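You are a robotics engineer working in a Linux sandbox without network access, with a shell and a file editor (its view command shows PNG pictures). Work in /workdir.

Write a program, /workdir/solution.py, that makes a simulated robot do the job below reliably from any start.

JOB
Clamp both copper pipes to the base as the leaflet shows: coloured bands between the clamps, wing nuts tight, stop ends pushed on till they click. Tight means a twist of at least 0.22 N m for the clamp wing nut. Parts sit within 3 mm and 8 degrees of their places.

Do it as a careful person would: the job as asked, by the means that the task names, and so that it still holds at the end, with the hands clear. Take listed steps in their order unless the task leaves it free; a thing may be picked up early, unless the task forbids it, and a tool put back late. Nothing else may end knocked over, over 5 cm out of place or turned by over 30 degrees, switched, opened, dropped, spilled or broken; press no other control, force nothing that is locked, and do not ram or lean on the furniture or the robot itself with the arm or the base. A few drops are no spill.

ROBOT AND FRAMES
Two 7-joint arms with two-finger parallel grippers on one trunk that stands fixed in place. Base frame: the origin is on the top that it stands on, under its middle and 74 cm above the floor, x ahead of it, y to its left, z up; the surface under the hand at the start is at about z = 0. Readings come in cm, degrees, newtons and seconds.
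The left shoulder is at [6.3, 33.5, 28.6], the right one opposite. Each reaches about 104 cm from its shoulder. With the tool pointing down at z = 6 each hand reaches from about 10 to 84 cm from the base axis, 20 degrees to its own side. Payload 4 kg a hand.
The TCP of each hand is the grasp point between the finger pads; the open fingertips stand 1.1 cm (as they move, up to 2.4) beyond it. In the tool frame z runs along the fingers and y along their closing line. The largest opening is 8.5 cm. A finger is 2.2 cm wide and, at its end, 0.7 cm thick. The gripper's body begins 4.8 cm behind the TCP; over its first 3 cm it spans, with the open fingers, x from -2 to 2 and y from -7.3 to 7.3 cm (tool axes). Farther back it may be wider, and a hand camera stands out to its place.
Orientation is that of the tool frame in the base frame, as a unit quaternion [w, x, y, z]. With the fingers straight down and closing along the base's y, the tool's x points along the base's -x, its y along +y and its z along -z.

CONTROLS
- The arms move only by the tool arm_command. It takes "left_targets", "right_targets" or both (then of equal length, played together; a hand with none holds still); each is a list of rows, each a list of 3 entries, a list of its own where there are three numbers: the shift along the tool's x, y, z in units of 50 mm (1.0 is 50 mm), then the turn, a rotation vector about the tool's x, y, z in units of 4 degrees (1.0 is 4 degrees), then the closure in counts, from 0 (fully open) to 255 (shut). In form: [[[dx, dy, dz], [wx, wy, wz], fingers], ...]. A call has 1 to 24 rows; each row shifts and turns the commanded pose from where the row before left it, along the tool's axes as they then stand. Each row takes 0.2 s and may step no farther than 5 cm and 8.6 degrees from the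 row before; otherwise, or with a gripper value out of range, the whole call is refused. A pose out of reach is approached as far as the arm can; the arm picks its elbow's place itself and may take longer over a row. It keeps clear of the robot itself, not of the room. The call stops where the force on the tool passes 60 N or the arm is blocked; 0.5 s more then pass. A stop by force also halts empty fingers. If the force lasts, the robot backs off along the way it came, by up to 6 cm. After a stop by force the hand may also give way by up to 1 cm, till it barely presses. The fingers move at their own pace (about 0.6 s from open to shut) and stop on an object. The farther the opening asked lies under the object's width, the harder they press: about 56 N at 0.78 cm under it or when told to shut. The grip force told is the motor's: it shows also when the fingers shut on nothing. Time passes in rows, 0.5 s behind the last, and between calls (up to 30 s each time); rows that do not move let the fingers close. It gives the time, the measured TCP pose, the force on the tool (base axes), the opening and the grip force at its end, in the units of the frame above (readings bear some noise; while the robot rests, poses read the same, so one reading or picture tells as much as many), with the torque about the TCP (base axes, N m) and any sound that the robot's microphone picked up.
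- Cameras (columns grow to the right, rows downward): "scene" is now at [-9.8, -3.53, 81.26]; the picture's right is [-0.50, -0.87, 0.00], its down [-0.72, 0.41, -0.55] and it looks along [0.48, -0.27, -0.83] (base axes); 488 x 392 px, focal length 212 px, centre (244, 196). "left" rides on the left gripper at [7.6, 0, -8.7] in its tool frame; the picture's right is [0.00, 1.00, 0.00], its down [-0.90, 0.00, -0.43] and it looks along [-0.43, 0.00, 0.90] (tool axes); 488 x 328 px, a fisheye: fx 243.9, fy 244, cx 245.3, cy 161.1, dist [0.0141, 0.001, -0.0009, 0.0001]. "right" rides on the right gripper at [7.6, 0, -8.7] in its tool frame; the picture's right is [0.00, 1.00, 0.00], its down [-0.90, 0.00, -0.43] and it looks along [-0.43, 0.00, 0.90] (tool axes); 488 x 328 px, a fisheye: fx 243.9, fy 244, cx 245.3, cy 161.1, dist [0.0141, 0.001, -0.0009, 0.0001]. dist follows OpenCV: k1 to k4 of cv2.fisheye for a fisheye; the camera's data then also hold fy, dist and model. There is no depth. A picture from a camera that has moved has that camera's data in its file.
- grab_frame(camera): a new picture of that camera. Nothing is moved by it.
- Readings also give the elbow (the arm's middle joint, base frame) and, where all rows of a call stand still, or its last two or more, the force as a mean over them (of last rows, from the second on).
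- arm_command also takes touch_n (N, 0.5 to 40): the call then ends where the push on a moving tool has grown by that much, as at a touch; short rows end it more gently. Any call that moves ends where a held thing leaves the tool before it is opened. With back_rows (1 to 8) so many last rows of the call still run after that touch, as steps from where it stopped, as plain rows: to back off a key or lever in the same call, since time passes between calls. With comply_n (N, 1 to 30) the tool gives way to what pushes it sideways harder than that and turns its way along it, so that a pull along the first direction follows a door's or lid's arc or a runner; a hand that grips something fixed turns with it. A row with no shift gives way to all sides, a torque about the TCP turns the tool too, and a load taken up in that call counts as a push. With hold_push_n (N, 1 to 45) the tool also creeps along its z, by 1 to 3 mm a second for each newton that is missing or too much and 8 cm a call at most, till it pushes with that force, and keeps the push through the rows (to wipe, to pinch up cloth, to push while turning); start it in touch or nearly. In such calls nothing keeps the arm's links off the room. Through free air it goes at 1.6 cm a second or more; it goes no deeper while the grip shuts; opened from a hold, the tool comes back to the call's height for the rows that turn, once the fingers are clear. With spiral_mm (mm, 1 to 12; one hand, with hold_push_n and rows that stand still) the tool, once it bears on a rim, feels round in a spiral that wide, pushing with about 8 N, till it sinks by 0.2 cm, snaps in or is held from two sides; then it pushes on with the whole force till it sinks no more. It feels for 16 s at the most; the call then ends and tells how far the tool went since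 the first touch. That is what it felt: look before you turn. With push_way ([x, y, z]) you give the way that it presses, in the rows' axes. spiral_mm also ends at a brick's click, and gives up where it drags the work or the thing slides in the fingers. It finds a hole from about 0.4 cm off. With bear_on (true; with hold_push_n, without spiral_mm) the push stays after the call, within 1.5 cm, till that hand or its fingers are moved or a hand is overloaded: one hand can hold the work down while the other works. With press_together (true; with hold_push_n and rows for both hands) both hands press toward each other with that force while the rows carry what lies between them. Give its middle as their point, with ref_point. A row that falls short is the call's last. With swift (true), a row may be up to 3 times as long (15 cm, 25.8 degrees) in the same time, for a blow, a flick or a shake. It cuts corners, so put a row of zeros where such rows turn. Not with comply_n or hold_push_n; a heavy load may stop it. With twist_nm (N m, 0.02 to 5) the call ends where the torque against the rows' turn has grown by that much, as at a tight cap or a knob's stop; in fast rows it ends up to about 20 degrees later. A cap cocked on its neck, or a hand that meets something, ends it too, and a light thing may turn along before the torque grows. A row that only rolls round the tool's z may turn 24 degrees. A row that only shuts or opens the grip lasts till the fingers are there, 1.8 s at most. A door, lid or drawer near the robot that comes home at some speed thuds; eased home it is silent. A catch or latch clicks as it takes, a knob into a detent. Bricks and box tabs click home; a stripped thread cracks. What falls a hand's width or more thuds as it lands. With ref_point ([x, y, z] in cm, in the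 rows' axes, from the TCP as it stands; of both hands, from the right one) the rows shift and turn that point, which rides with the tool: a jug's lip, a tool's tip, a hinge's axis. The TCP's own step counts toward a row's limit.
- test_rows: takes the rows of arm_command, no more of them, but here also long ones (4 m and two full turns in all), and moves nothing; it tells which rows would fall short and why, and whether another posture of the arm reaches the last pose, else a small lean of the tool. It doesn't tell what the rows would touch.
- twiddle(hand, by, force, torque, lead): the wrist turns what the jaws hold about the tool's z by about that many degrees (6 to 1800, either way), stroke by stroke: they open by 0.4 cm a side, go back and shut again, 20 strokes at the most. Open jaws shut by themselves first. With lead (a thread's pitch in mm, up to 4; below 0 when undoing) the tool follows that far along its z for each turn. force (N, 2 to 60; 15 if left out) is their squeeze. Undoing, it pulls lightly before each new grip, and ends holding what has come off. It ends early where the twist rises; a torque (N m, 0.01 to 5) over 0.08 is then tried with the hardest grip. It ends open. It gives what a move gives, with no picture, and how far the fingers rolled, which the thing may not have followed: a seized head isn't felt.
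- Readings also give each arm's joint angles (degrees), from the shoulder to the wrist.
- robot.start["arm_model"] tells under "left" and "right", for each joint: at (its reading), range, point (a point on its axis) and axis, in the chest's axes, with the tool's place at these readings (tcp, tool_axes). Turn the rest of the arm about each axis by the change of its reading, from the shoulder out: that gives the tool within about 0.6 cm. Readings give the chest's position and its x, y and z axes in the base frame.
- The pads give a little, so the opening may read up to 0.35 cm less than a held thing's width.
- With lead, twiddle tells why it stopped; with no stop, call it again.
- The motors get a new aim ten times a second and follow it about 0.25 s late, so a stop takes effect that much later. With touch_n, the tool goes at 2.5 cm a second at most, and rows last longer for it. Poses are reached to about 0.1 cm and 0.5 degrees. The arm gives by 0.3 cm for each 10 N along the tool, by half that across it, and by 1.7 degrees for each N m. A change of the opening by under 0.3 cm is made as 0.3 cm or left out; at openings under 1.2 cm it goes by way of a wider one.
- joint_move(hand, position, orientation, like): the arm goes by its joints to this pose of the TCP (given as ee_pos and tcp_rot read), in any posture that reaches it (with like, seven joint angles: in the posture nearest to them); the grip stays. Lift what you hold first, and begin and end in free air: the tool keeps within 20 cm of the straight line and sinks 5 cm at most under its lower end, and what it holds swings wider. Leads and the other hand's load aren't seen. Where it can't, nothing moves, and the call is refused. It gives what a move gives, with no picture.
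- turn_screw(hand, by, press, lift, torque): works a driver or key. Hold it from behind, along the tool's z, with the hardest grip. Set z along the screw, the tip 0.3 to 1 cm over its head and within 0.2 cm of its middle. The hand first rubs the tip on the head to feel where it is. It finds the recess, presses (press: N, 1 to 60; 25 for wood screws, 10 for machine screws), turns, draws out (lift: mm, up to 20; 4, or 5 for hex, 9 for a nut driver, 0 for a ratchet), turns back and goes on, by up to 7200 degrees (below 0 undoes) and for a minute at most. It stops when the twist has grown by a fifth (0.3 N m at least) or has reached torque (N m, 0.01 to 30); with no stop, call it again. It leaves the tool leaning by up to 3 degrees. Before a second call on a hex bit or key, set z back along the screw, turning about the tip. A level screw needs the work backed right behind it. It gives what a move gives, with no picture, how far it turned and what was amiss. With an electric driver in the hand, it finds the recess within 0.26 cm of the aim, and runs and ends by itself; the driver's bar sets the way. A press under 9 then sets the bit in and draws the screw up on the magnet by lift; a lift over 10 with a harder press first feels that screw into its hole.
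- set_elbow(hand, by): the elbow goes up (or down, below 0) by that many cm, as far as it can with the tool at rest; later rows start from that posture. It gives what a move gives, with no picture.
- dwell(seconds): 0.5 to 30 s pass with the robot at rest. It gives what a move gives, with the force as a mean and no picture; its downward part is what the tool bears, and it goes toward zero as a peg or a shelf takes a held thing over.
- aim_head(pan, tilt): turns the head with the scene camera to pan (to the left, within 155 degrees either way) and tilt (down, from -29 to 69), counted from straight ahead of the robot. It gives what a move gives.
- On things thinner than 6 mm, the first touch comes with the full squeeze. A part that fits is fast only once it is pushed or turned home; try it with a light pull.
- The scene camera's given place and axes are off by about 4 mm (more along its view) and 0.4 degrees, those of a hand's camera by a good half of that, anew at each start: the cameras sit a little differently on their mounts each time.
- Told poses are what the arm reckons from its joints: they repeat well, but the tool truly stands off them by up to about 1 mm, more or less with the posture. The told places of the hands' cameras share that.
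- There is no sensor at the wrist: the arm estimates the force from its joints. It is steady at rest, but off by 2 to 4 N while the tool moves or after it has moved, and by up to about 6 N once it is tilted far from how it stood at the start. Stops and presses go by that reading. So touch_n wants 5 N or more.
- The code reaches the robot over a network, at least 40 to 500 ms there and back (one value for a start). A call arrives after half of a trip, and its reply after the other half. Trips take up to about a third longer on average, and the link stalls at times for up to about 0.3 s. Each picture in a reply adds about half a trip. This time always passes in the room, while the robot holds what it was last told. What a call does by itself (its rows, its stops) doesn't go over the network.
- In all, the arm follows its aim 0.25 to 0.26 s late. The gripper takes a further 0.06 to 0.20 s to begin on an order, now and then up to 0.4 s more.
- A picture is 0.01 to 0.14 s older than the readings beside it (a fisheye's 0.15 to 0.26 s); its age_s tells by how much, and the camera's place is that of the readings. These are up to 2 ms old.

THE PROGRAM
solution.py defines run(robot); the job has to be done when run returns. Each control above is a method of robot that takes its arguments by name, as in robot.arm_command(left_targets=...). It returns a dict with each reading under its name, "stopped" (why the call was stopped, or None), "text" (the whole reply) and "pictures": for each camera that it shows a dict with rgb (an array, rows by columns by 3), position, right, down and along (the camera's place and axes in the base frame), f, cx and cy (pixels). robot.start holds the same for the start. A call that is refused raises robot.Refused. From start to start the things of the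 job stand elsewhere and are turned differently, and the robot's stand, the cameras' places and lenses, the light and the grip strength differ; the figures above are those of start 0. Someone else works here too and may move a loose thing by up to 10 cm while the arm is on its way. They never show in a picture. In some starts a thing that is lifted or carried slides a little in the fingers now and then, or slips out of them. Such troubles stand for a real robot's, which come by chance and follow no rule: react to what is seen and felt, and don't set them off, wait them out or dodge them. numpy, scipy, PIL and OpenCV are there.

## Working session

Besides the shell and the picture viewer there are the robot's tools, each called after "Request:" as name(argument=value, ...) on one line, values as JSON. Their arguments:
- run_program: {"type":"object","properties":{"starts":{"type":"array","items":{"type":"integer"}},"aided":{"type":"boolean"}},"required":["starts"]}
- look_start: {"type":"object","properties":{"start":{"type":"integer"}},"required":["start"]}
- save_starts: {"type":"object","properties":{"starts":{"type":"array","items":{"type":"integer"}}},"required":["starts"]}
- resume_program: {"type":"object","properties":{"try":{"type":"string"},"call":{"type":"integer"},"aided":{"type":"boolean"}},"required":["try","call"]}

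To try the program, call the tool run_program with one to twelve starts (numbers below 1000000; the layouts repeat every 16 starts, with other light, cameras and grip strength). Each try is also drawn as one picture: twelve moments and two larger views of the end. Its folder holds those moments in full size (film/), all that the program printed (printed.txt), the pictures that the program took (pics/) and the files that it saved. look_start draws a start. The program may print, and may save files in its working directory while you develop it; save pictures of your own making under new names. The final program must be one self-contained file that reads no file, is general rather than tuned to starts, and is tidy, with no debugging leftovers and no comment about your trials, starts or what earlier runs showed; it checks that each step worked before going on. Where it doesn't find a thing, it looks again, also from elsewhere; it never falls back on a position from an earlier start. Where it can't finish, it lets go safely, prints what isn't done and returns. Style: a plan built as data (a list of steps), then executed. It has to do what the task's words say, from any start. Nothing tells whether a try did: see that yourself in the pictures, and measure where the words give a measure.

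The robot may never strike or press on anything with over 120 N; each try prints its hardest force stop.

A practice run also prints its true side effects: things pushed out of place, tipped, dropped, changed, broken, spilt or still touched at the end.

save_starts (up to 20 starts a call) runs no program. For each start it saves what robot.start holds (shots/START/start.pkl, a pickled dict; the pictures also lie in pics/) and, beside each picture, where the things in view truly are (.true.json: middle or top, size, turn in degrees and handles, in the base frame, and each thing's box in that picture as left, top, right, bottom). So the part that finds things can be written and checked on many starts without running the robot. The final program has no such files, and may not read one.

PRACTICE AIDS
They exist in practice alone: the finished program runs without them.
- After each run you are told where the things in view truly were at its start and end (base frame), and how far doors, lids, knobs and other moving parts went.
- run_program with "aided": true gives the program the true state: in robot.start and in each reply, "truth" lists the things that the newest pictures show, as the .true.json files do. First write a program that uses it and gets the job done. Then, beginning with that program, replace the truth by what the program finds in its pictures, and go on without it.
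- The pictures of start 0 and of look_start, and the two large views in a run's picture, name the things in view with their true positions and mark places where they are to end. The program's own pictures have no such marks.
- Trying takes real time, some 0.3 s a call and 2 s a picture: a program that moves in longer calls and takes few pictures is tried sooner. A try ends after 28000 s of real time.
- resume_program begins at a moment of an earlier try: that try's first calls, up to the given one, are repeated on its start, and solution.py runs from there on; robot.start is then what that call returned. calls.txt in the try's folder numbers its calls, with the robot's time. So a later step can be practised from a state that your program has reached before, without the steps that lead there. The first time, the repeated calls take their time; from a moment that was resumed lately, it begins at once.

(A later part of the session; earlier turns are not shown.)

```bash
cd /workdir; cat src/c_view.py src/d_find.py; cat build.py dev/log.py; cat dev/replay.py dev/t9.py dev/t15.py
```

```text
# ---------------------------------------------------------------- pictures and model fitting

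def sample(image, pixels):
    flat = pixels.reshape(-1, pixels.shape[-2], 2).astype(np.float32)
    values = cv2.remap(image, flat[..., 0], flat[..., 1], cv2.INTER_CUBIC)
    return values.reshape(pixels.shape[:-1] + image.shape[2:])


class View:
    """A picture of a hand's fisheye camera. `mount` corrects the camera's told pose."""

    def __init__(self, picture, tool, opening, mount):
        self.rgb = picture['rgb'].astype(np.float32)
        self.size = np.array(self.rgb.shape[1::-1])
        self.focal = np.array([picture['f'], picture['fy']])
        self.centre = np.array([picture['cx'], picture['cy']])
        self.warp = [*picture['dist'][::-1], 1]
        axes = np.transpose([picture['right'], picture['down'], picture['along']])
        self.told = pose(picture['position'], turn_of(axes))
        self.camera = self.told @ mount
        self.tool = tool
        self.gripper = (gripper_shape(opening), tool)

    def project(self, points, camera=None):
        local = apply(inv(self.camera if camera is None else camera), points)
        radius = length(local[..., :2]) + 1e-9
        angle = np.arctan2(radius, local[..., 2])
        scale = angle * np.polyval(self.warp, angle ** 2) / radius
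        return local[..., :2] * scale[..., None] * self.focal + self.centre

    def rays(self, pixels):
        flat = (pixels - self.centre) / self.focal
        radius = angle = length(flat) + 1e-9
        for _ in range(3):
            angle = radius / np.polyval(self.warp, angle ** 2)
        local = np.concatenate([flat * (np.sin(angle) / radius)[..., None], np.cos(angle)[..., None]], -1)
        return local @ self.camera[:3, :3].T

    def on_level(self, pixels, height):
        """Where the pixels' rays meet a level plane."""
        rays, eye = self.rays(pixels), self.camera[:3, 3]
        return eye + rays * ((height - eye[2]) / np.minimum(rays[..., 2], -1e-3))[..., None]

    def inside(self, pixels, border=4):
        """Whether the pixels lie in the picture and short of its black corners."""
        in_frame = ((pixels >= border) & (pixels < self.size - border)).all(-1)
        return in_frame & (length((pixels - self.centre) / self.focal) < 1.04)

    def cast(self, rays, things):
        """Nearness, face and index of the first of the things (shape, pose) that each ray meets."""
        hits = [shape.cast(inv(frame)[:3] @ self.camera[:, 3], rays @ frame[:3, :3]) for shape, frame in things]
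        nearness, faces = (np.array(values) for values in zip(*hits))
        first, rows = nearness.argmax(0), np.arange(len(rays))
        return nearness[first, rows], faces[first, rows], first

    def window(self, pixels, count, margin=3):
        """A grid of at most about `count` pixels over the given ones, and its spacing."""
        low = np.clip(pixels.min(0) - margin, 0, self.size - 3)
        high = np.clip(pixels.max(0) + margin, low + 2, self.size - 1)
        step = max(0.7, np.sqrt(np.prod(high - low) / count))
        return np.stack(np.meshgrid(*(np.arange(a, b, step) for a, b in zip(low, high))), -1), step


class Outline:
    """The edges that a shape at a pose shows in a view: points of the shape and their normals in the picture."""

    def __init__(self, view, shape, frame, others=()):
        self.view = view
        things = [(shape, frame), view.gripper, *others]

        def probe(pixels):
            nearness, faces, first = view.cast(view.rays(pixels), things)
            return nearness, np.where(first == 0, faces, -1)

        window, step = view.window(view.project(apply(frame, shape.corners)), 9000)
        labels = probe(window.reshape(-1, 2))[1].reshape(window.shape[:2])
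        across, down = labels[:, :-1] != labels[:, 1:], labels[:-1] != labels[1:]
        ends = np.array([np.vstack([window[:, :-1][across], window[:-1][down]]),
                         np.vstack([window[:, 1:][across], window[1:][down]])])
        first = np.r_[labels[:, :-1][across], labels[:-1][down]]
        rows = np.arange(len(first))
        for _ in range(5):
            middle = ends.mean(0)
            ends[(probe(middle)[1] != first).astype(int), rows] = middle
        nearness, labels = (values.reshape(2, -1) for values in probe(ends.reshape(-1, 2)))
        front = nearness.argmax(0)
        pixels = ends.mean(0)
        keep = (labels[front, rows] > 0) & view.inside(pixels)
        pixels, nearness, labels = pixels[keep], nearness.max(0)[keep], np.sort(labels, 0)[:, keep]

        # An edge's direction is that in which its neighbours between the same two faces lie.
        near = cKDTree(np.c_[pixels, labels.T * 100]).query_ball_point(np.c_[pixels, labels.T * 100], 2.6 * step)
        places = pixels @ (1, 1j)
        spokes = [(places[group] - place) ** 2 for group, place in zip(near, places)]
        heading = np.array([spoke.sum() / (np.abs(spoke).sum() + 1e-9) for spoke in spokes])
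        keep = np.flatnonzero(np.abs(heading) > 0.8)
        stride = 1 + len(keep) // 400
        keep = keep[np.argsort(places[keep])][::stride]
        self.spacing = step * stride
        angle = np.angle(heading[keep]) / 2
        self.normals = np.stack([-np.sin(angle), np.cos(angle)], 1)
        self.points = apply(inv(frame), view.camera[:3, 3] + view.rays(pixels[keep]) / nearness[keep, None])

    def project(self, frame, camera=None):
        return self.view.project(apply(frame, self.points), camera)

    def contrast(self, pixels, image, width=0.6):
        return length(sample(image, pixels + width * self.normals) - sample(image, pixels - width * self.normals))

    def strength(self, frames, blur=1.0):
        """How much edge the picture shows along the outline, for each of a stack of poses."""
        contrast = self.contrast(self.project(frames), cv2.GaussianBlur(self.view.rgb, (0, 0), blur), blur)
        return (contrast ** 2 / (contrast ** 2 + 25 ** 2)).mean(-1)

    def seek(self, pixels, reach):
        """The picture's edges within reach of the pixels along the normals, and which were found."""
        offsets = np.arange(-reach - 0.25, reach + 0.3, 0.25)
        lines = pixels + offsets[:, None, None] * self.normals
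        along = self.normals[:, ::-1] * (1, -1)
        contrast = sum(self.contrast(lines + side * along, self.view.rgb) for side in (-0.8, 0, 0.8)) / 3
        before, at, after = contrast[:-2], contrast[1:-1], contrast[2:]
        merit = at * (at >= before) * (at > after) * np.exp(-0.5 * (offsets[1:-1, None] / reach) ** 2)
        best = merit.argmax(0), np.arange(len(pixels))
        bend = np.minimum(before[best] - 2 * at[best] + after[best], -1e-6)
        shift = offsets[1:-1][best[0]] + np.clip(0.125 * (before[best] - after[best]) / bend, -0.25, 0.25)
        return pixels + shift[:, None] * self.normals, merit[best] > 7

    def support(self, frame):
        """The share of the outline that has an edge of the picture right on it."""
        return self.seek(self.project(frame), 1.0)[1].sum() / max(len(self.points), 1)


def nudged(frame, change, axes=np.eye(4)):
    """The pose after a shift and a turn about its own origin, both given in `axes`."""
    change = np.asarray(change, float)
    origin = pose(frame[:3, 3], turn_of(axes))
    return origin @ pose(change[..., :3], change[..., 3:6]) @ inv(origin) @ frame


def fit(outlines, frame, spread, axes=np.eye(4), reaches=(3, 2, 1.5)):
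    """Lay outlines onto their pictures' edges.

    Returns the change of the pose (see nudged) and of the cameras' mount, six numbers each;
    `spread` tells how large each may be expected to be.
    """
    spread = np.r_[spread, np.zeros(12 - len(spread))]
    free = np.flatnonzero(spread)
    change = np.zeros(12)

    def project(values):
        mount = pose(values[6:9], values[9:])
        return [outline.project(nudged(frame, values, axes), outline.view.camera @ mount) for outline in outlines]

    normals = np.vstack([outline.normals for outline in outlines])
    for reach in reaches:
        pixels = project(change)
        edges, found = map(np.concatenate, zip(*[o.seek(p, reach) for o, p in zip(outlines, pixels)]))
        pixels = np.vstack(pixels)
        slopes = np.array([((np.vstack(project(change + 0.01 * np.eye(12)[i])) - pixels) * normals).sum(1) * 100
                           for i in free]).T
        miss, step = ((edges - pixels) * normals).sum(1), np.zeros(len(free))
        for _ in range(8):
            weights = found / (1 + ((miss - slopes @ step) / (0.25 * reach)) ** 2)
            matrix = (slopes.T * weights) @ slopes + np.diag(spread[free] ** -2.0)
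            step = np.linalg.solve(matrix, (slopes.T * weights) @ miss - change[free] / spread[free] ** 2)
        change[free] += step
    return change


# ---------------------------------------------------------------- finding parts

def tones_of(rgb):
    """Each pixel's tone, judged against the table's wood around it: the warmest of what is light in the picture."""
    red, green, blue = np.moveaxis(cv2.GaussianBlur(rgb, (0, 0), 0.6) + 4, -1, 0)
    traits = np.stack([(red - blue) / (red + blue), (red - green) / (red + green), np.log(red + green)], -1)
    wood = ((traits > (0.12, 0.01, 5)) & (traits < (0.45, 0.16, 7))).all(-1)
    if wood.any():
        wood &= traits[..., 2] >= np.percentile(traits[wood, 2], 80) - 0.3
        wood &= traits[..., 0] >= np.percentile(traits[wood, 0], 85)
    for _ in range(3):
        usual = np.median(traits[wood], 0) if wood.any() else np.zeros(3)
        wood = (np.abs(traits - usual) < (0.08, 0.04, 0.4)).all(-1)
    weighted = cv2.blur(np.dstack([traits * wood[..., None], wood]).astype(np.float32), (55, 55))
    local = (weighted[..., :3] + 0.02 * usual) / (weighted[..., 3:] + 0.02)
    warmer, redder, lighter = np.moveaxis(traits - local, -1, 0)
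    glare = (red > 250) & (traits[..., 0] > 0.4 * usual[0])
    tones = np.full(red.shape, WOOD, np.uint8)
    tones[(warmer + 0.17 * np.minimum(lighter, 0) < -0.09) & ~glare] = GREY
    tones[(redder > 0.08) & (warmer > 0.08)] = COPPER
    tones[(warmer > 0.2) & (redder < 0.07)] = BRASS
    tones[(lighter < -1.2) & (tones != COPPER)] = DARK
    tones[(green > 1.15 * red) & (green > 1.12 * blue)] = GREEN
    tones[(blue > 1.5 * red) & (blue > 1.15 * green)] = BLUE
    tones[(red > 1.9 * green) & (green < 1.4 * blue)] = RED
    return tones


def tone_credit():
    """What a pixel counts, by the tone expected (row) and the tone seen (column)."""
    credit = 0.5 + 0.5 * np.eye(8)
    credit[DARK] = credit[:, DARK] = credit[RED, COPPER] = 1
    credit[RED, (GREY, BLUE, DARK)] = credit[BLUE, (GREY, RED, COPPER, DARK)] = -0.5
    credit[WOOD] = credit[:, WOOD] = 0
    return credit


CREDIT = tone_credit()


def grown(mask, pixels):
    size = 2 * int(round(pixels)) + 1
    return cv2.dilate(mask.astype(np.uint8), cv2.getStructuringElement(cv2.MORPH_ELLIPSE, (size, size))) > 0


class Finder:
    """Recognises parts that lie on the table in a view. `known` things (shape, pose) are masked out."""

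    def __init__(self, view, known=()):
        self.view, self.known = view, list(known)
        self.tones = tones_of(view.rgb)
        rows, columns = np.indices(self.tones.shape)
        self.pixels = np.stack([columns, rows], -1).astype(float)
        coarse = self.pixels[1::3, 1::3]
        hidden = view.cast(view.rays(coarse.reshape(-1, 2)), [view.gripper, *known])[1].reshape(coarse.shape[:2]) > 0
        hidden = cv2.resize(hidden.astype(np.uint8), tuple(view.size), interpolation=cv2.INTER_NEAREST)
        self.seen = view.inside(self.pixels, 1) & ~grown(hidden, 2)

    def blobs(self, tone):
        """Patches of a tone: their mask, place and area on the table."""
        mask = self.tones == tone
        if tone == GREY:
            mask = (mask | (self.tones == DARK)) & ~grown((self.tones == GREEN) | (self.tones == BLUE), 2)
        mask &= self.seen
        labels, _ = ndimage.label(ndimage.binary_fill_holes(grown(mask, 1)), np.ones((3, 3)))
        for label in np.flatnonzero(np.bincount(labels[mask], minlength=1) > 20):
            blob = ndimage.binary_fill_holes((labels == label) & mask)
            middle = self.pixels[blob].mean(0)
            place, right, below = self.view.on_level(middle + [(0, 0), (1, 0), (0, 1)], 1.0)
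            yield blob, place, blob.sum() * length(np.cross(right - place, below - place))

    def parts(self, kinds, near, within):
        """The parts of these kinds that lie within a distance of a place."""
        found = []
        for tone in {kind.tone for kind in kinds}:
            for blob, place, area in self.blobs(tone):
                if length(place[:2] - near[:2]) < within:
                    steepness = unit(self.view.camera[:3, 3] - place)[2]
                    guesses = [guess for kind in kinds if kind.tone == tone and kind.area[0] < area < kind.area[1] / steepness
                               for guess in self.guesses(kind, blob)]
                    found += self.best(guesses, blob)
        return found

    def overlap(self, kind, frame, blob, pixels):
        """How well the silhouette covers the blob (0 to 1), the share of it in sight and the pixels of its own tone."""
        tones = self.view.cast(self.view.rays(pixels), [(kind.shape, frame)])[1] % 8
        at = tuple(np.round(pixels[:, ::-1]).astype(int).T)
        seen, shown = self.seen[at], tones != WOOD
        match = CREDIT[tones, self.tones[at]][seen].sum() / max((seen & (shown | blob[at])).sum(), 1)
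        return match, seen[shown].sum() / max(shown.sum(), 1), pixels[seen & (tones == kind.tone)]

    def guesses(self, kind, blob):
        """For each way to lie and each heading: the part laid over the blob."""
        view, middle = self.view, self.pixels[blob].mean(0)
        ground = view.on_level(self.pixels[blob], 1.0)[:, :2]
        axis = np.linalg.eigh(np.cov(ground.T))[1][:, 1]
        step = 90 if kind.shape.high[:2].max() > 8 else 15
        headings = np.degrees(np.arctan2(axis[1], axis[0])) + np.arange(0, 360, step)
        for rest, heading in itertools.product(kind.rests, headings):
            level = apply(rest, kind.shape.corners)[:, 2].mean()
            frame = pose(view.on_level(middle, level) * (1, 1, 0), Z * heading) @ rest
            for _ in range(2):
                corners = np.vstack([view.project(apply(frame, kind.shape.corners)), self.pixels[blob][::7]])
                match, _, own = self.overlap(kind, frame, blob, view.window(corners, 90 * step / 2)[0].reshape(-1, 2))
                if len(own):
                    frame = pose(view.on_level(middle, level) - view.on_level(own.mean(0), level)) @ frame
            yield Part(kind, frame, match)

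    def best(self, guesses, blob):
        """Fit the likeliest guesses to the edges; returns a list of the best, or an empty one."""
        tried, rated = [], []
        guesses = sorted(guesses, key=lambda guess: -guess.score)
        for guess in guesses:
< truncated lines 285-330 >
....corners)), 3000)[0].reshape(-1, 2)
    _, faces, first = view.cast(view.rays(pixels), [(shape, frame), view.gripper, *others])
    own = (first == 0) & (faces > 0) & view.inside(pixels)
    seen = tones_of(view.rgb)[tuple(np.round(pixels[own, ::-1]).astype(int).T)]
    return (seen == faces[own] % 8).sum() / max((seen != DARK).sum(), 50)


def track(view, shape, frame, ranges, spread, others=(), axes=None):
    """Find a shape near a pose by its edges. Returns its pose and the share of its outline that is borne out.

    `ranges` holds, for the three shifts and the three turns (in `axes`, else the shape's own),
    how far to search to either side and in what steps.
    """
    axes = frame if axes is None else axes
    steps = [np.arange(-round(far / step), round(far / step) + 1) * step for far, step in ranges]
    shifts = pose(grid(*steps[:3]) @ axes[:3, :3].T)
    scale = view.focal[0] / length(frame[:3, 3] - view.camera[:3, 3])
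    blur = max(1.0, 0.5 * scale * max(step * (far > 0) for far, step in ranges[:3]))

    def scanned(turn):
        tilted = nudged(frame, (0, 0, 0, *turn), axes)
        outline = Outline(view, shape, tilted, others)
        merit = outline.strength(shifts @ tilted, blur) if len(outline.points) >= 20 else np.zeros(1)
        return merit.max(), shifts[merit.argmax()] @ tilted

    def refined(guess):
        for reaches in ((2 * blur + 2, blur + 1.5), (2, 1.5), (1.5, 1.5)):
            outline = Outline(view, shape, guess, others)
            if len(outline.points) < 20:
                return guess, 0.0
            guess = nudged(guess, fit([outline], guess, spread, axes, reaches), axes)
        return guess, outline.support(guess)

    scans = sorted(map(scanned, grid(*steps[3:])), key=lambda scan: -scan[0])
    results = [refined(guess) for guess in [frame] + [guess for _, guess in scans[:3]]]
    return max(results, key=lambda result: result[1] - np.dot(apart(result[0], frame), (0.01, 0.001)))
# build.py [final] | [stop=N] [from=RUN:STEP] [extra.py ...]
import sys, glob, pickle, base64, zlib
src = ''.join(open(f).read() for f in sorted(glob.glob('/workdir/src/[a-z]_*.py')))
args = sys.argv[1:]
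if 'final' not in args:
    src += open('/workdir/dev/log.py').read()
    for a in args:
        if a.startswith('stop='): src += f'STOP = {a[5:]}\n'
        elif a.startswith('from='):
            run, step = a[5:].split(':'); L = pickle.load(open(f'/workdir/runs/{run}/log.pkl', 'rb')); s = L['states'][int(step)]
            s['start'] = {k: v for k, v in L['start'].items() if k != 'truth'}
            before = L['resume']['total'] if L['resume'] else 0
            s['total'] = before + s['call']
            print('resume at call', s['total'], 't', L['replies'][s['call'] - 1][2].get('t'))
            src += f'RESUME = pickle.loads(zlib.decompress(base64.b64decode({base64.b64encode(zlib.compress(pickle.dumps(s)))!r})))\n'
        else: src += open(a).read()
open('/workdir/solution.py', 'w').write(src); compile(src, 'solution.py', 'exec'); print(len(src.split('\n')), 'lines')


# ---- development only: logging
import pickle, time, sys, base64, zlib, traceback
REPLIES = []; STATES = {}; OUT = open('trace.txt', 'w'); CALLS = [0]; NOW = {}
def trace(*a):
    print(f"{CALLS[0]:4d} {NOW.get('t', 0):6.1f}", *a, file=OUT); OUT.flush()
def rnd(v, n=2): return (np.round(np.asarray(v, float), n) + 0).tolist()
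def pz(T): return f'{rnd(T[:3, 3])}{rnd(turn_of(T), 0)}'
def dz(A, B): return f'{rnd(B[:3, 3] - A[:3, 3])}{rnd(turn_of(B @ inv(A)), 1)}'
_call = Link.call
def logged_call(self, control, **k):
    CALLS[0] += 1
    try: r = _call(self, control, **k)
    except Refusal as e:
        REPLIES.append((control, k, str(e))); trace('   REFUSED', control, str(e)[:200]); raise
    NOW.update(r)
    REPLIES.append((control, k, {**r, 'pictures': {c: {a: b for a, b in p.items() if a != 'rgb'} for c, p in (r.get('pictures') or {}).items()}}))
    if r.get('stopped') or r.get('heard'): trace('   *', control, str(r.get('stopped'))[:70], r.get('heard') or '')
    return r
Link.call = logged_call
def hook(cls, name, before=None, after=None):
    f = getattr(cls, name)
    def g(*a, **k):
        t = time.process_time(); b = before(*a, **k) if before else None
        r = f(*a, **k)
        s = after(r, b, *a, **k) if after else None
        t = time.process_time() - t
        if s: trace(' ', name, s, f'cpu {t:.0f}' if t > 3 else '')
        return r
    setattr(cls, name, g)
def part_text(p): return f'{p.kind.name.split()[-1]} {rnd(p.centre, 1)} up{rnd(p.pose[2, :3], 1)} {p.score:.2f}'
def true_near(word, at):
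    T = [t for t in NOW.get('truth') or [] if word in t['name']]
    if not T: return ''
    t = min(T, key=lambda t: length(np.subtract(t['centre'], at[:3, 3])))
    return f"TRUE {t['centre']} {t['yaw']} {t['tilt']}"
def word(kind): return {'red pipe': 'red b', 'blue pipe': 'blue b', 'stop end': 'stop'}.get(kind.name, kind.name.split()[-1])
SUPPORT = [0]
_track = track
def track(*a, **k):
    r = _track(*a, **k); SUPPORT[0] = round(r[1], 2); return r
hook(Handler, 'look_around', after=lambda r, b, s: f'base {pz(s.bench.base)} mounts {[pz(a.mount) for a in s.arms]}\n      ' + '\n      '.join(part_text(p) for p in s.bench.loose))
hook(Handler, 'choose', after=lambda r, b, *a: part_text(r))
hook(Handler, 'inspect', after=lambda r, b, s, arm, p: f'{arm.name} {part_text(r)} moved {rnd(apart(r.pose, p.pose), 1)} {true_near(word(r.kind), r.pose)}')
hook(Handler, 'take', after=lambda m, b, *a: f'{m.arm.name} lean {np.degrees(np.arccos(-(m.start @ m.grasp.tool)[2, 2].clip(-1, 1))):.0f} open {m.arm.opening} q{rnd(m.arm.joints, 0)} ' + ('final' if m.rest is None else f'stage {rnd(m.end[:3, 3], 0)}'))
hook(Handler, 'measure_held', before=lambda s, arm, v: arm.held.pose, after=lambda r, b, s, arm, v: f'{dz(b, arm.held.pose)} s{SUPPORT[0]} at {rnd((v.tool @ arm.held.pose)[:3, 3])} {true_near(word(arm.held.kind), v.tool @ arm.held.pose)}')
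hook(Bench, 'measure_base', before=lambda s, *a: s.base, after=lambda r, b, s, *a: f'{dz(b, s.base)} s{SUPPORT[0]} at {rnd(s.base[:3, 3])}')
hook(Handler, 'set_down', after=lambda r, *a: part_text(r))
hook(Handler, 'search', after=lambda r, b, s, kind, v: f'{kind.name} {r}')
hook(Handler, 'recover', before=lambda s: trace('  RECOVER', traceback.format_exc().strip().split('\n')[-1], [l.split(' in ')[-1] for l in traceback.format_exc().split('\n') if 'File' in l and ' in g' != l[-5:]]))
hook(Job, 'measure_fitted', before=lambda s, v, p, *a, **k: p.pose, after=lambda r, b, s, v, p, *a, **k: f'{r} {dz(b, p.pose)} s{SUPPORT[0]} {true_near(word(p.kind), s.bench.base @ p.pose)}')
hook(Job, 'line_up', after=lambda r, b, *a: NOW.update(aimed=r[1]))
hook(Job, 'feel_in', after=lambda r, b, s, st, *a, **k: f'{dz(NOW["aimed"], st.arm.tool)} F{rnd(st.arm.read("wrist_force"), 0)} q{rnd(st.arm.joints, 0)}')
hook(Job, 'reseat', after=lambda *a: 'done')
hook(Handler, 'lift', after=lambda r, b, s, arm: None)
hook(Job, 'draw_up', before=lambda *a: len(REPLIES), after=lambda r, b, s, a, free: f'{r} free {free} ' + ' '.join(f"{x[2][a.name + '_ft_torque'][2]}" for x in REPLIES[b:]) + f' o{a.opening} q{rnd(a.joints, 0)}')
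hook(Job, 'touch_end', after=lambda r, b, s, arm, *a: f'{pz(arm.tool)} F{rnd(arm.read("wrist_force"), 0)} q{rnd(arm.joints, 0)}')
hook(Job, 'shove', before=lambda *a: len(REPLIES), after=lambda r, b, s, arm, way, limit: f'{s.clicked()} ' + ' '.join(f"{x[2][arm.name + '_ee_pos'][1]:.1f}:{x[2][arm.name + '_wrist_force'][1]:.0f}/{x[2][s.other(arm).name + '_wrist_force'][1]:.0f}" for x in REPLIES[b:] if arm.name + '_targets' in x[1]))
KINDS = {k.name: k for k in LOOSE_KINDS}
def dump(job):
    b = job.bench; P = lambda L: [(p.kind.name, p.pose.copy(), p.score) for p in L]
    return dict(call=CALLS[0], heard=job.link.heard, base=b.base, fitted=P(b.fitted), loose=P(b.loose), bare=np.packbits(b.bare), field=np.packbits(b.field), fixtures=b.fixtures, mounts=[a.mount for a in job.arms], closures=[a.closure for a in job.arms])
def restore(job, s):
    b = job.bench; P = lambda L: [Part(KINDS[k], T, c) for k, T, c in L]
    b.base, b.fitted, b.loose, b.fixtures = s['base'], P(s['fitted']), P(s['loose']), s['fixtures']
    job.link.heard = s.get('heard', '')
    b.bare = np.unpackbits(s['bare'])[:b.bare.size].reshape(b.bare.shape) > 0
    b.field = np.unpackbits(s['field'])[:b.bare.size].reshape(b.bare.shape) > 0 if 'field' in s else (MAP[..., 0] > 12) & (MAP[..., 0] < 45) & (abs(MAP[..., 1] - b.base[1, 3]) < 35)
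    for a, m, c in zip(job.arms, s['mounts'], s['closures']): a.mount, a.closure = m, c
RESUME = None; STOP = None
_make_plan, _run = make_plan, run
def make_plan():
    plan = _make_plan()
    for i, step in enumerate(plan):
        def action(job, st, i=i, f=step.action):
            NOW['job'] = job
            if RESUME and i == RESUME['step'] and i not in STATES: restore(job, RESUME)
            STATES.setdefault(i, dict(dump(job), step=i)); trace(f'STEP {i}', st.text, f'cpu {time.process_time():.0f}')
            f(job, st)
        step.action = action
    return plan[RESUME['step'] if RESUME else 0:STOP]
def run(robot):
    if RESUME: robot.start = {**RESUME['start'], **robot.start}
    start = {k: v for k, v in robot.start.items() if k != 'pictures'}
    try: _run(robot)
    finally:
        trace('END', f'cpu {time.process_time():.0f}')
        pickle.dump(dict(start=start, replies=REPLIES, states=STATES, resume=RESUME), open('log.pkl', 'wb'))
_recover = Handler.recover; FAILS = [0]
def counted_recover(self):
    FAILS[0] += 1
    if FAILS[0] > MAX_FAILS: trace('GIVE UP', traceback.format_exc().strip().split('\n')[-1]); raise SystemExit
    _recover(self)
MAX_FAILS = 6
Handler.recover = counted_recover
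_run2 = run
def run(robot):
    try: _run2(robot)
    except SystemExit: print('dev: gave up')
# replay a run offline with the present sources: from replay import *; S, job = replay('027_start0', step=3, until=120)
import sys, os, glob, pickle, numpy as np, cv2, types
def sources(own=None):
    os.makedirs('/tmp/rp', exist_ok=True); cwd = os.getcwd(); os.chdir('/tmp/rp')
    src = open(own).read() if own else ''.join(open(f).read() for f in sorted(glob.glob('/workdir/src/[a-z]_*.py'))) + open('/workdir/dev/log.py').read()
    open('/tmp/rp/sol.py', 'w').write(src)
    m = types.ModuleType('sol'); sys.modules['sol'] = m; exec(compile(src, '/tmp/rp/sol.py', 'exec'), m.__dict__); os.chdir(cwd); return m
class Halt(BaseException): pass
def load(run): return pickle.load(open(f'/workdir/runs/{run}/log.pkl', 'rb'))
def pictures(run, L):
    """call index -> png"""
    files = sorted(glob.glob(f'/workdir/runs/{run}/pics/*.png'), key=lambda f: int(os.path.basename(f).split('_')[0]))
    files = [f for f in files if not os.path.basename(f).startswith('000')]
    idx = [i for i, (c, k, r) in enumerate(L['replies']) if c == 'grab_frame']
    return dict(zip(idx, files[len(files) - len(idx):]))
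def reply(L, P, i):
    r = dict(L['replies'][i][2])
    if i in P: r['pictures'] = {c: dict(p, rgb=cv2.imread(P[i])[..., ::-1].copy()) for c, p in r['pictures'].items()}
    return r
def replay(run, step=None, until=None, S=None, show=True):
    S = S or sources(); L = load(run); P = pictures(run, L)
    if show: S.OUT = sys.stdout
    class Robot:
        class Refused(Exception): pass
        def __getattr__(s, name):
            def f(**k):
                i = S.CALLS[0] - 1
                if i >= len(L['replies']) or (until and i >= until): raise Halt('end')
                if L['replies'][i][0] != name: raise Halt(f'diverged at {i + 1}: {name} for {L["replies"][i][0]}')
                if isinstance(L['replies'][i][2], str): raise s.Refused(L['replies'][i][2])
                return reply(L, P, i)
            return f
    R = Robot(); R.start = dict(L['start']); S.RESUME = L['resume']
    if step:
        S.RESUME = dict(L['states'][step], start=L['start']); S.CALLS[0] = S.RESUME['call']
        for c, k, r in L['replies'][:S.CALLS[0]]:
            if not isinstance(r, str): R.start.update(r)
    os.chdir('/tmp/rp')
    try: S.run(R)
    except Halt as h: print('halt:', h)
    finally: os.chdir('/workdir')
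    return S, S.NOW.get('job')
def view_at(S, run, call, L=None, mount=None):
    """the View of the last picture taken at or before this call"""
    L = L or load(run); P = pictures(run, L); i = max(j for j in P if j < call); r = reply(L, P, i); h = L['replies'][i][1]['camera']
    R = dict(L['start'])
    for c, k, x in L['replies'][:i + 1]:
        if not isinstance(x, str): R.update(x)
    T = S.pose(R[h + '_ee_pos'], np.degrees(S.Rotation.from_quat(np.roll(R[h + '_tcp_rot'], -1)).as_rotvec()))
    if mount is None: mount = L['states'][max(L['states'])]['mounts'][h == 'right']
    return S.View(r['pictures'][h], T, R[h + '_opening'], mount)
if __name__ == '__main__':
    replay(sys.argv[1], *map(int, sys.argv[2:]))
import sys; sys.path.insert(0,'/workdir/dev')
from replay import *
def job_at(run,step,S=None):
    S=S or sources(); L=load(run); st=L['states'][step]
    class Rb:
        class Refused(Exception): pass
    R=Rb(); R.start=dict(L['start'])
    for c,k,r in L['replies'][:st['call']]:
        if not isinstance(r,str): R.start.update(r)
    job=S.Job(R); S.restore(job,st); return S,job
def draw(S,job,path='/tmp/m.png',sc=4):
    b=job.bench; im=np.zeros(b.bare.shape+(3,),np.uint8); im[b.bare]=(120,170,210); im[b.bulky()]=(60,60,160); im[b.field&b.bare]=(150,200,240)
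    im=cv2.resize(im,None,fx=sc,fy=sc,interpolation=cv2.INTER_NEAREST)
    for f,h in b.boxes()[1:]:
        c=S.apply(f,S.grid((-1,1),(-1,1),(-1,1))*h); p=((c[:,:2]-S.MAP[0,0,:2]+.5)*sc)[:,::-1].astype(np.int32)
        cv2.polylines(im,[cv2.convexHull(p)],True,(0,0,0),1)
    cv2.imwrite(path,im[::-1,::-1][60:420,60:820])
if __name__=='__main__':
    S,job=job_at('030_start7',4); draw(S,job)
    print([ (S.pz(f),h) for f,h in job.bench.fixtures[-3:]])
    part=job.bench.in_stock(S.RED_PIPE)[0]; print(S.pz(part.pose))
    arm=job.arms[0]; room=job.room(arm,True,but=part)
    for g in S.RED_PIPE.grasps:
        t=part.pose@g.tool; q,i=arm.chain.postures(t[None])
        c,r=arm.chain.spheres(q,3.6)
        beyond=np.abs((c@room.axes).reshape(c.shape[:2]+(-1,3))+room.origins)-room.halves
        gaps=(S.length(np.maximum(beyond,0))+np.minimum(beyond.max(-1),0))-r[:,None]
        k=gaps.min((1,2)).argmax(); s,bx=np.unravel_index(gaps[k].argmin(),gaps[k].shape)
        print(len(q),room.clearance(c,r).max().round(2),gaps[k].min().round(2),'sphere',s,'box',bx,len(job.bench.fixtures))
import sys,io,contextlib,re; sys.path.insert(0,'/workdir/dev')
from replay import *
run=sys.argv[1]; L=load(run)
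for step in map(int,sys.argv[2:]):
    if step+1 not in L['states']: continue
    f=io.StringIO()
    with contextlib.redirect_stdout(f): replay(run,step,L['states'][step+1]['call'])
    for l in f.getvalue().split('\n'):
        if re.search('fitted|halt|RECOV',l) and 'halt: end' not in l: print(run,step,l[:170])
```

```bash
cd /workdir; cat tr.py pic.py sm.sh; python3 tr.py 035_start115 | tail -40 | cut -c1-220; echo; python3 tr.py 035_start126 | tail -60 | cut -c1-220
```

```text
import sys,re,os
# tr.py RUN [first call] [last call] : compact trace
L=open(f'/workdir/runs/{sys.argv[1]}/trace.txt').read().split('\n'); a,b=(list(map(int,sys.argv[2:4]))+[0,99999][len(sys.argv[2:4]):])
n=0
for l in L:
    m=re.match(r'\s*(\d+)\s+([\d.]+) (.*)',l)
    if m: n=int(m.group(1)); l=m.group(1)+' '+m.group(3).strip()
    if a<=n<=b and not ('force on the tool changed' in l and 'arm_command' in l and not re.search('snap|click|thud',l)):
        if not re.search(os.environ.get('G',''),l): continue
        print(re.sub(r'\b0\.','.',re.sub(r'(\d)\.0\b',r'\1',l)).replace(', ',' ').replace('measure_','').replace('<run_path>.Mishap: ','').strip()[:230])
import sys; sys.path.insert(0,'/workdir/dev')
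from replay import *
# pic.py cols scale RUN:call[:x,y,w,h] ...  -> /tmp/m.png
cols,sc=int(sys.argv[1]),float(sys.argv[2]); ims=[]; C={}
for a in sys.argv[3:]:
    a=a.split(':'); run=a[0] or run
    if run not in C: C[run]=pictures(run,load(run))
    i=max(j for j in C[run] if j<int(a[1])); im=cv2.imread(C[run][i])[::-1,::-1]
    if len(a)>2: x,y,w,h=map(int,a[2].split(',')); im=im[y:y+h,x:x+w]
    im=cv2.resize(im,None,fx=sc,fy=sc,interpolation=cv2.INTER_CUBIC if sc>1 else cv2.INTER_AREA); cv2.putText(im,f'{run[-7:]} {i+1}',(4,12),0,.4,(0,255,255),1); ims.append(im)
from ov import sheet; sheet('/tmp/m.png',ims,cols)
# sm.sh RUN : short summary of every start of a run
for d in runs/$1_*; do r=$(basename $d); echo "== $r $(tail -1 $d/printed.txt | cut -c1-60)"; G="${2:-RECOVER|GIVE|shove|draw_up|REFUSED|thud|crack}" python3 tr.py $r | sed "s/\['run' 'action'/[/; s/'//g" | cut -c1-${3:-170}; done
487 STEP 12 start a wing nut on stud 2 cpu 83
487 choose nut [32.3 44.9 1] up[-.9 0 -.4] .85
492 inspect left nut [32 45.2 1] up[-.9 0 -.4] .87 moved [.5 2]
497 take left lean 40 open 3.84 q[-8 41 1 99 14 78 15] stage [44 16 0]
499 held [.21 .04 -.42][.4 .8 .8] s0.9 at [32.32 45.09 11.23]
505 set_down nut [44 16 0] up[0 0 1] .70
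515 inspect right nut [44.1 15.8 0] up[0 0 1] .82 moved [.2 178.3]
520 take right lean 0 open 3.89 q[51 51 -3 61 2 68 35] final
523 held [.04 0 -.19][.6 1 -.4] s0.89 at [27.96 22.99 10.18]
523 base [.14 -.15 .02][0 0 0] s0.95 at [27.98 16.89 -.02]
532 held [0 -.06 0][0 0 .1] s0.89 at [28.18 22.8 6.15]
532 base [.03 0 .02][0 0 .1] s1 at [28.01 16.89 0]
536 feel_in [-.05 -.04 .14][.2 -.1 -.3] F[0 0 1] q[66 50 -4 71 4 58 152] cpu 3
542 STEP 13 tighten the wing nut on stud 2 cpu 90
547 base [.01 -.04 -.01][0 0 0] s0.97 at [28.01 16.84 -.01]
597 * arm_command stopped in row 22 (right hand): the torque grew by the amount asked; t
600 draw_up True free -.04 .32 .41 .64 o1.61 q[73 52 10 69 -10 60 -54]
605 base [-.03 -.01 .02][0 0 0] s1 at [27.98 16.83 .01]
605 fitted True [-.02 -.05 0][0 0 6.5] s0.95
605 STEP 14 clear the way for the stop ends cpu 93
605 STEP 15 push a stop end onto the red pipe cpu 93
605 choose end [13 26.2 1.6] up[0 0 1] .90
608 RECOVER a place is out of reach of the left arm ['run' 'action' 'push_on' 'fetch' 'take' 'go']
610 STEP 15 push a stop end onto the red pipe cpu 107
610 choose end [13 26.2 1.6] up[0 0 1] .90
610 RECOVER a place is out of reach of the left arm ['run' 'action' 'push_on' 'fetch' 'take' 'go']
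612 STEP 15 push a stop end onto the red pipe cpu 120
612 choose end [13 26.2 1.6] up[0 0 1] .90
612 RECOVER a place is out of reach of the left arm ['run' 'action' 'push_on' 'fetch' 'take' 'go']
614 STEP 15 push a stop end onto the red pipe cpu 133
614 choose end [13 26.2 1.6] up[0 0 1] .90
614 RECOVER a place is out of reach of the left arm ['run' 'action' 'push_on' 'fetch' 'take' 'go']
616 STEP 15 push a stop end onto the red pipe cpu 146
616 choose end [13 26.2 1.6] up[0 0 1] .90
616 RECOVER a place is out of reach of the left arm ['run' 'action' 'push_on' 'fetch' 'take' 'go']
618 STEP 15 push a stop end onto the red pipe cpu 158
618 choose end [13 26.2 1.6] up[0 0 1] .90
618 RECOVER a place is out of reach of the left arm ['run' 'action' 'push_on' 'fetch' 'take' 'go']
620 END cpu 171


289 choose shell [26.9 53.2 .9] up[0 0 -1] .97
295 inspect left shell [27 53.1 .9] up[0 0 -1] .97 moved [.2 .1]
301 take left lean 30 open 6.67 q[-54 34 2 106 -12 68 -14] final
306 held [.12 .06 -.21][-.2 -.3 -.2] s0.93 at [32.76 27.68 10.99]
306 base [.04 0 .04][0 0 -.2] s0.98 at [32.91 21.85 .01]
312 held [-.04 .01 -.03][.1 0 -.1] s0.97 at [32.9 27.89 7.13]
312 base [-.01 .04 .08][0 0 -.1] s0.99 at [32.9 21.89 .09]
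315 feel_in [-.03 .01 .06][.2 .1 .1] F[-1 -1 2] q[39 37 1 127 37 40 19]
319 base [0 -.08 -.09][0 0 .1] s0.99 at [32.9 21.81 0]
319 fitted True [-.01 .05 0][.4 -.1 -.3] s0.99
319 STEP 8 put a cover plate on stud 1 cpu 56
319 choose plate [8.8 44.4 .5] up[0 0 1] .92
325 inspect left plate [8.9 44.3 .5] up[0 0 1] .86 moved [.2 .4]
330 take left lean 45 open 7.47 q[-85 35 27 129 -20 67 11] stage [21 -7 0] cpu 3
332 held [-.06 -.07 -.04][0 0 0] s0.96 at [8.85 44.28 10.58]
340 set_down plate [21 -7 .5] up[0 0 1] .70
345 inspect left plate [21.2 -6.9 .5] up[0 0 1] .90 moved [.2 .2]
351 take left lean 0 open 7.53 q[66 30 -4 106 3 45 64] final
354 held [-.15 -.05 -.2][.1 -.2 .2] s0.98 at [32.85 15.66 10.71]
354 base [.01 .05 .04][0 0 .1] s0.97 at [32.91 21.85 .04]
363 held [.02 -.05 .01][.1 0 -.1] s0.99 at [32.88 15.94 6.68]
363 base [-.03 -.01 .01][0 0 0] s0.99 at [32.88 21.85 .05]
366 feel_in [-.01 0 .1][-.1 .1 .4] F[-1 -2 1] q[34 28 3 130 -3 22 -120]
370 base [0 .05 -.07][0 0 0] s0.98 at [32.88 21.89 -.02]
370 fitted True [-.03 -.07 0][-.1 .2 .2] s0.95
370 STEP 9 put a cover plate on stud 2 cpu 66
370 choose plate [41 57 .5] up[0 0 -1] .70
375 inspect left plate [41.1 57 .5] up[0 0 -1] .96 moved [.1 .4]
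382 take left lean 15 open 7.47 q[-38 39 -2 90 -1 66 -9] stage [15 7 1] cpu 6
384 held [.04 -.01 -.25][-.2 0 .2] s1 at [41.2 57.05 10.67]
391 set_down plate [15 7 .5] up[0 0 -1] .70
395 inspect left plate [14.7 7.2 .5] up[0 0 -1] .89 moved [.3 179.3]
400 take left lean 45 open 7.47 q[58 45 -3 97 -8 82 -10] stage [17 -7 2] cpu 3
402 held [.18 .1 -.48][-.6 -.3 -.4] s0.96 at [15.03 6.84 10.67]
407 set_down plate [17 -7 1.5] up[-1 0 0] .70
411 RECOVER the cover plate is not seen where it was ['run' 'action' 'put_on' 'fetch' 'take' 'inspect' 'fail']
414 STEP 9 put a cover plate on stud 2 cpu 80
418 search cover plate True
418 choose plate [16.9 -7.2 1.5] up[-1 0 0] .78
422 RECOVER the cover plate is not seen where it was ['run' 'action' 'put_on' 'fetch' 'take' 'inspect' 'fail']
425 STEP 9 put a cover plate on stud 2 cpu 84
429 search cover plate True
429 choose plate [16.9 -7.2 1.5] up[-1 0 0] .80
433 RECOVER the cover plate is not seen where it was ['run' 'action' 'put_on' 'fetch' 'take' 'inspect' 'fail']
436 STEP 9 put a cover plate on stud 2 cpu 88
445 search cover plate True
445 choose plate [16.3 -7.1 1.5] up[-1 0 0] .63
454 inspect left plate [16.6 -7.3 1.5] up[-1 0 0] .54 moved [.4 179.9]
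459 RECOVER the cover plate is not seen where it was ['run' 'action' 'put_on' 'fetch' 'take' 'inspect' 'fail']
462 STEP 9 put a cover plate on stud 2 cpu 95
472 search cover plate True
472 choose plate [16.3 -7 1.5] up[-1 0 0] .65
481 inspect left plate [16.6 -7.3 1.5] up[-1 0 0] .52 moved [.4 179.3]
485 inspect left plate [16.9 -7.2 1.5] up[-1 0 0] .84 moved [.3 1]
491 take left lean 15 open 7.47 q[65 32 0 103 -17 53 126] stage [17 -7 2] cpu 6
493 held [-.01 -.06 -.01][.1 0 -.1] s0.94 at [17.01 -7.31 11.53]
498 set_down plate [17 -7 1.5] up[-1 0 0] .70
507 GIVE UP the cover plate is not seen where it was
507 END cpu 106
```

```bash
cd /workdir; sed -n 95,165p src/d_find.py; python3 pic.py 3 1 035_start126:411 :418 :422 :433 :454 :459 :481 :485 :507
```

```text
        """For each way to lie and each heading: the part laid over the blob."""
        view, middle = self.view, self.pixels[blob].mean(0)
        ground = view.on_level(self.pixels[blob], 1.0)[:, :2]
        axis = np.linalg.eigh(np.cov(ground.T))[1][:, 1]
        step = 90 if kind.shape.high[:2].max() > 8 else 15
        headings = np.degrees(np.arctan2(axis[1], axis[0])) + np.arange(0, 360, step)
        for rest, heading in itertools.product(kind.rests, headings):
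            level = apply(rest, kind.shape.corners)[:, 2].mean()
            frame = pose(view.on_level(middle, level) * (1, 1, 0), Z * heading) @ rest
            for _ in range(2):
                corners = np.vstack([view.project(apply(frame, kind.shape.corners)), self.pixels[blob][::7]])
                match, _, own = self.overlap(kind, frame, blob, view.window(corners, 90 * step / 2)[0].reshape(-1, 2))
                if len(own):
                    frame = pose(view.on_level(middle, level) - view.on_level(own.mean(0), level)) @ frame
            yield Part(kind, frame, match)

    def best(self, guesses, blob):
        """Fit the likeliest guesses to the edges; returns a list of the best, or an empty one."""
        tried, rated = [], []
        guesses = sorted(guesses, key=lambda guess: -guess.score)
        for guess in guesses:
            if guess.score < max(0.35, guesses[0].score - 0.15) or len(tried) == 8:
                break
            if any(other.kind is guess.kind and apart(other.pose, guess.pose @ symmetry)[1] < 25
                   and abs(other.centre[2] - guess.centre[2]) < 0.3 for other in tried for symmetry in guess.kind.symmetries):
                continue
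            tried.append(guess)
            rated.append(self.rate(guess, blob))
        merit, part = max(rated, key=lambda pair: pair[0], default=(0, None))
        return [part] if merit > 0 else []

    def rate(self, guess, blob):
        view, shape, frame = self.view, guess.kind.shape, guess.pose
        for reaches in ((3, 2), (1.5, 1.5)):
            outline = Outline(view, shape, frame, self.known)
            if len(outline.points) < 12:
                return 0, guess
            frame = nudged(frame, fit([outline], frame, (0.3, 0.3, 0.02, 0.2, 0.2, 6), reaches=reaches), np.eye(4))
        corners = np.vstack([view.project(apply(frame, shape.corners)), self.pixels[blob][::7]])
        pixels = view.window(corners, 5000, 6)[0].reshape(-1, 2)
        match, in_sight, _ = self.overlap(guess.kind, frame, blob, pixels)
        at = tuple(np.round(pixels[:, ::-1]).astype(int).T)
        wood = (self.tones[at] == WOOD)[self.seen[at]].mean()
        if match < 0.38 or in_sight < 0.6 or wood < 0.2:
            return 0, guess
        edges = (outline.strength(frame, 0.6) - 0.3) * len(outline.points) * outline.spacing / np.sqrt(blob.sum())
        score = in_sight * (match + outline.support(frame)) / 2
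        return match + 0.06 * edges, Part(guess.kind, socket_checked(view, frame) if guess.kind is CAP else frame, score)


def socket_checked(view, frame):
    """A stop end's pose, turned round if the end in sight proves to be the other one."""
    eye = apply(inv(frame), view.camera[None, :3, 3])[0]
    end, across = np.sign(eye[0]), np.linspace(-1.2, 1.2, 25)
    if unit(eye - 1.42 * end * X)[0] * end < 0.2:
        return frame
    spots = grid([1.42 * end], across, across)
    spots = spots[length(spots[:, 1:] * (1, 1.35)) < 1.21]
    light = np.log(np.maximum(sample(view.rgb, view.project(apply(frame, spots))).sum(-1), 0) + 10)
    terms = np.c_[spots, spots[:, 2] ** 2]
    plain = np.std(light - terms @ np.linalg.lstsq(terms, light, rcond=None)[0]) < 0.06
    return frame if plain == (end > 0) else frame @ turned(z=180)


def tone_match(view, shape, frame, others):
    """How well the picture's tones bear out a shape at a pose, where the other things don't hide it (0 to 1)."""
    pixels = view.window(view.project(apply(frame, shape.corners)), 3000)[0].reshape(-1, 2)
    _, faces, first = view.cast(view.rays(pixels), [(shape, frame), view.gripper, *others])
    own = (first == 0) & (faces > 0) & view.inside(pixels)
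    seen = tones_of(view.rgb)[tuple(np.round(pixels[own, ::-1]).astype(int).T)]
    return (seen == faces[own] % 8).sum() / max((seen != DARK).sum(), 50)
```

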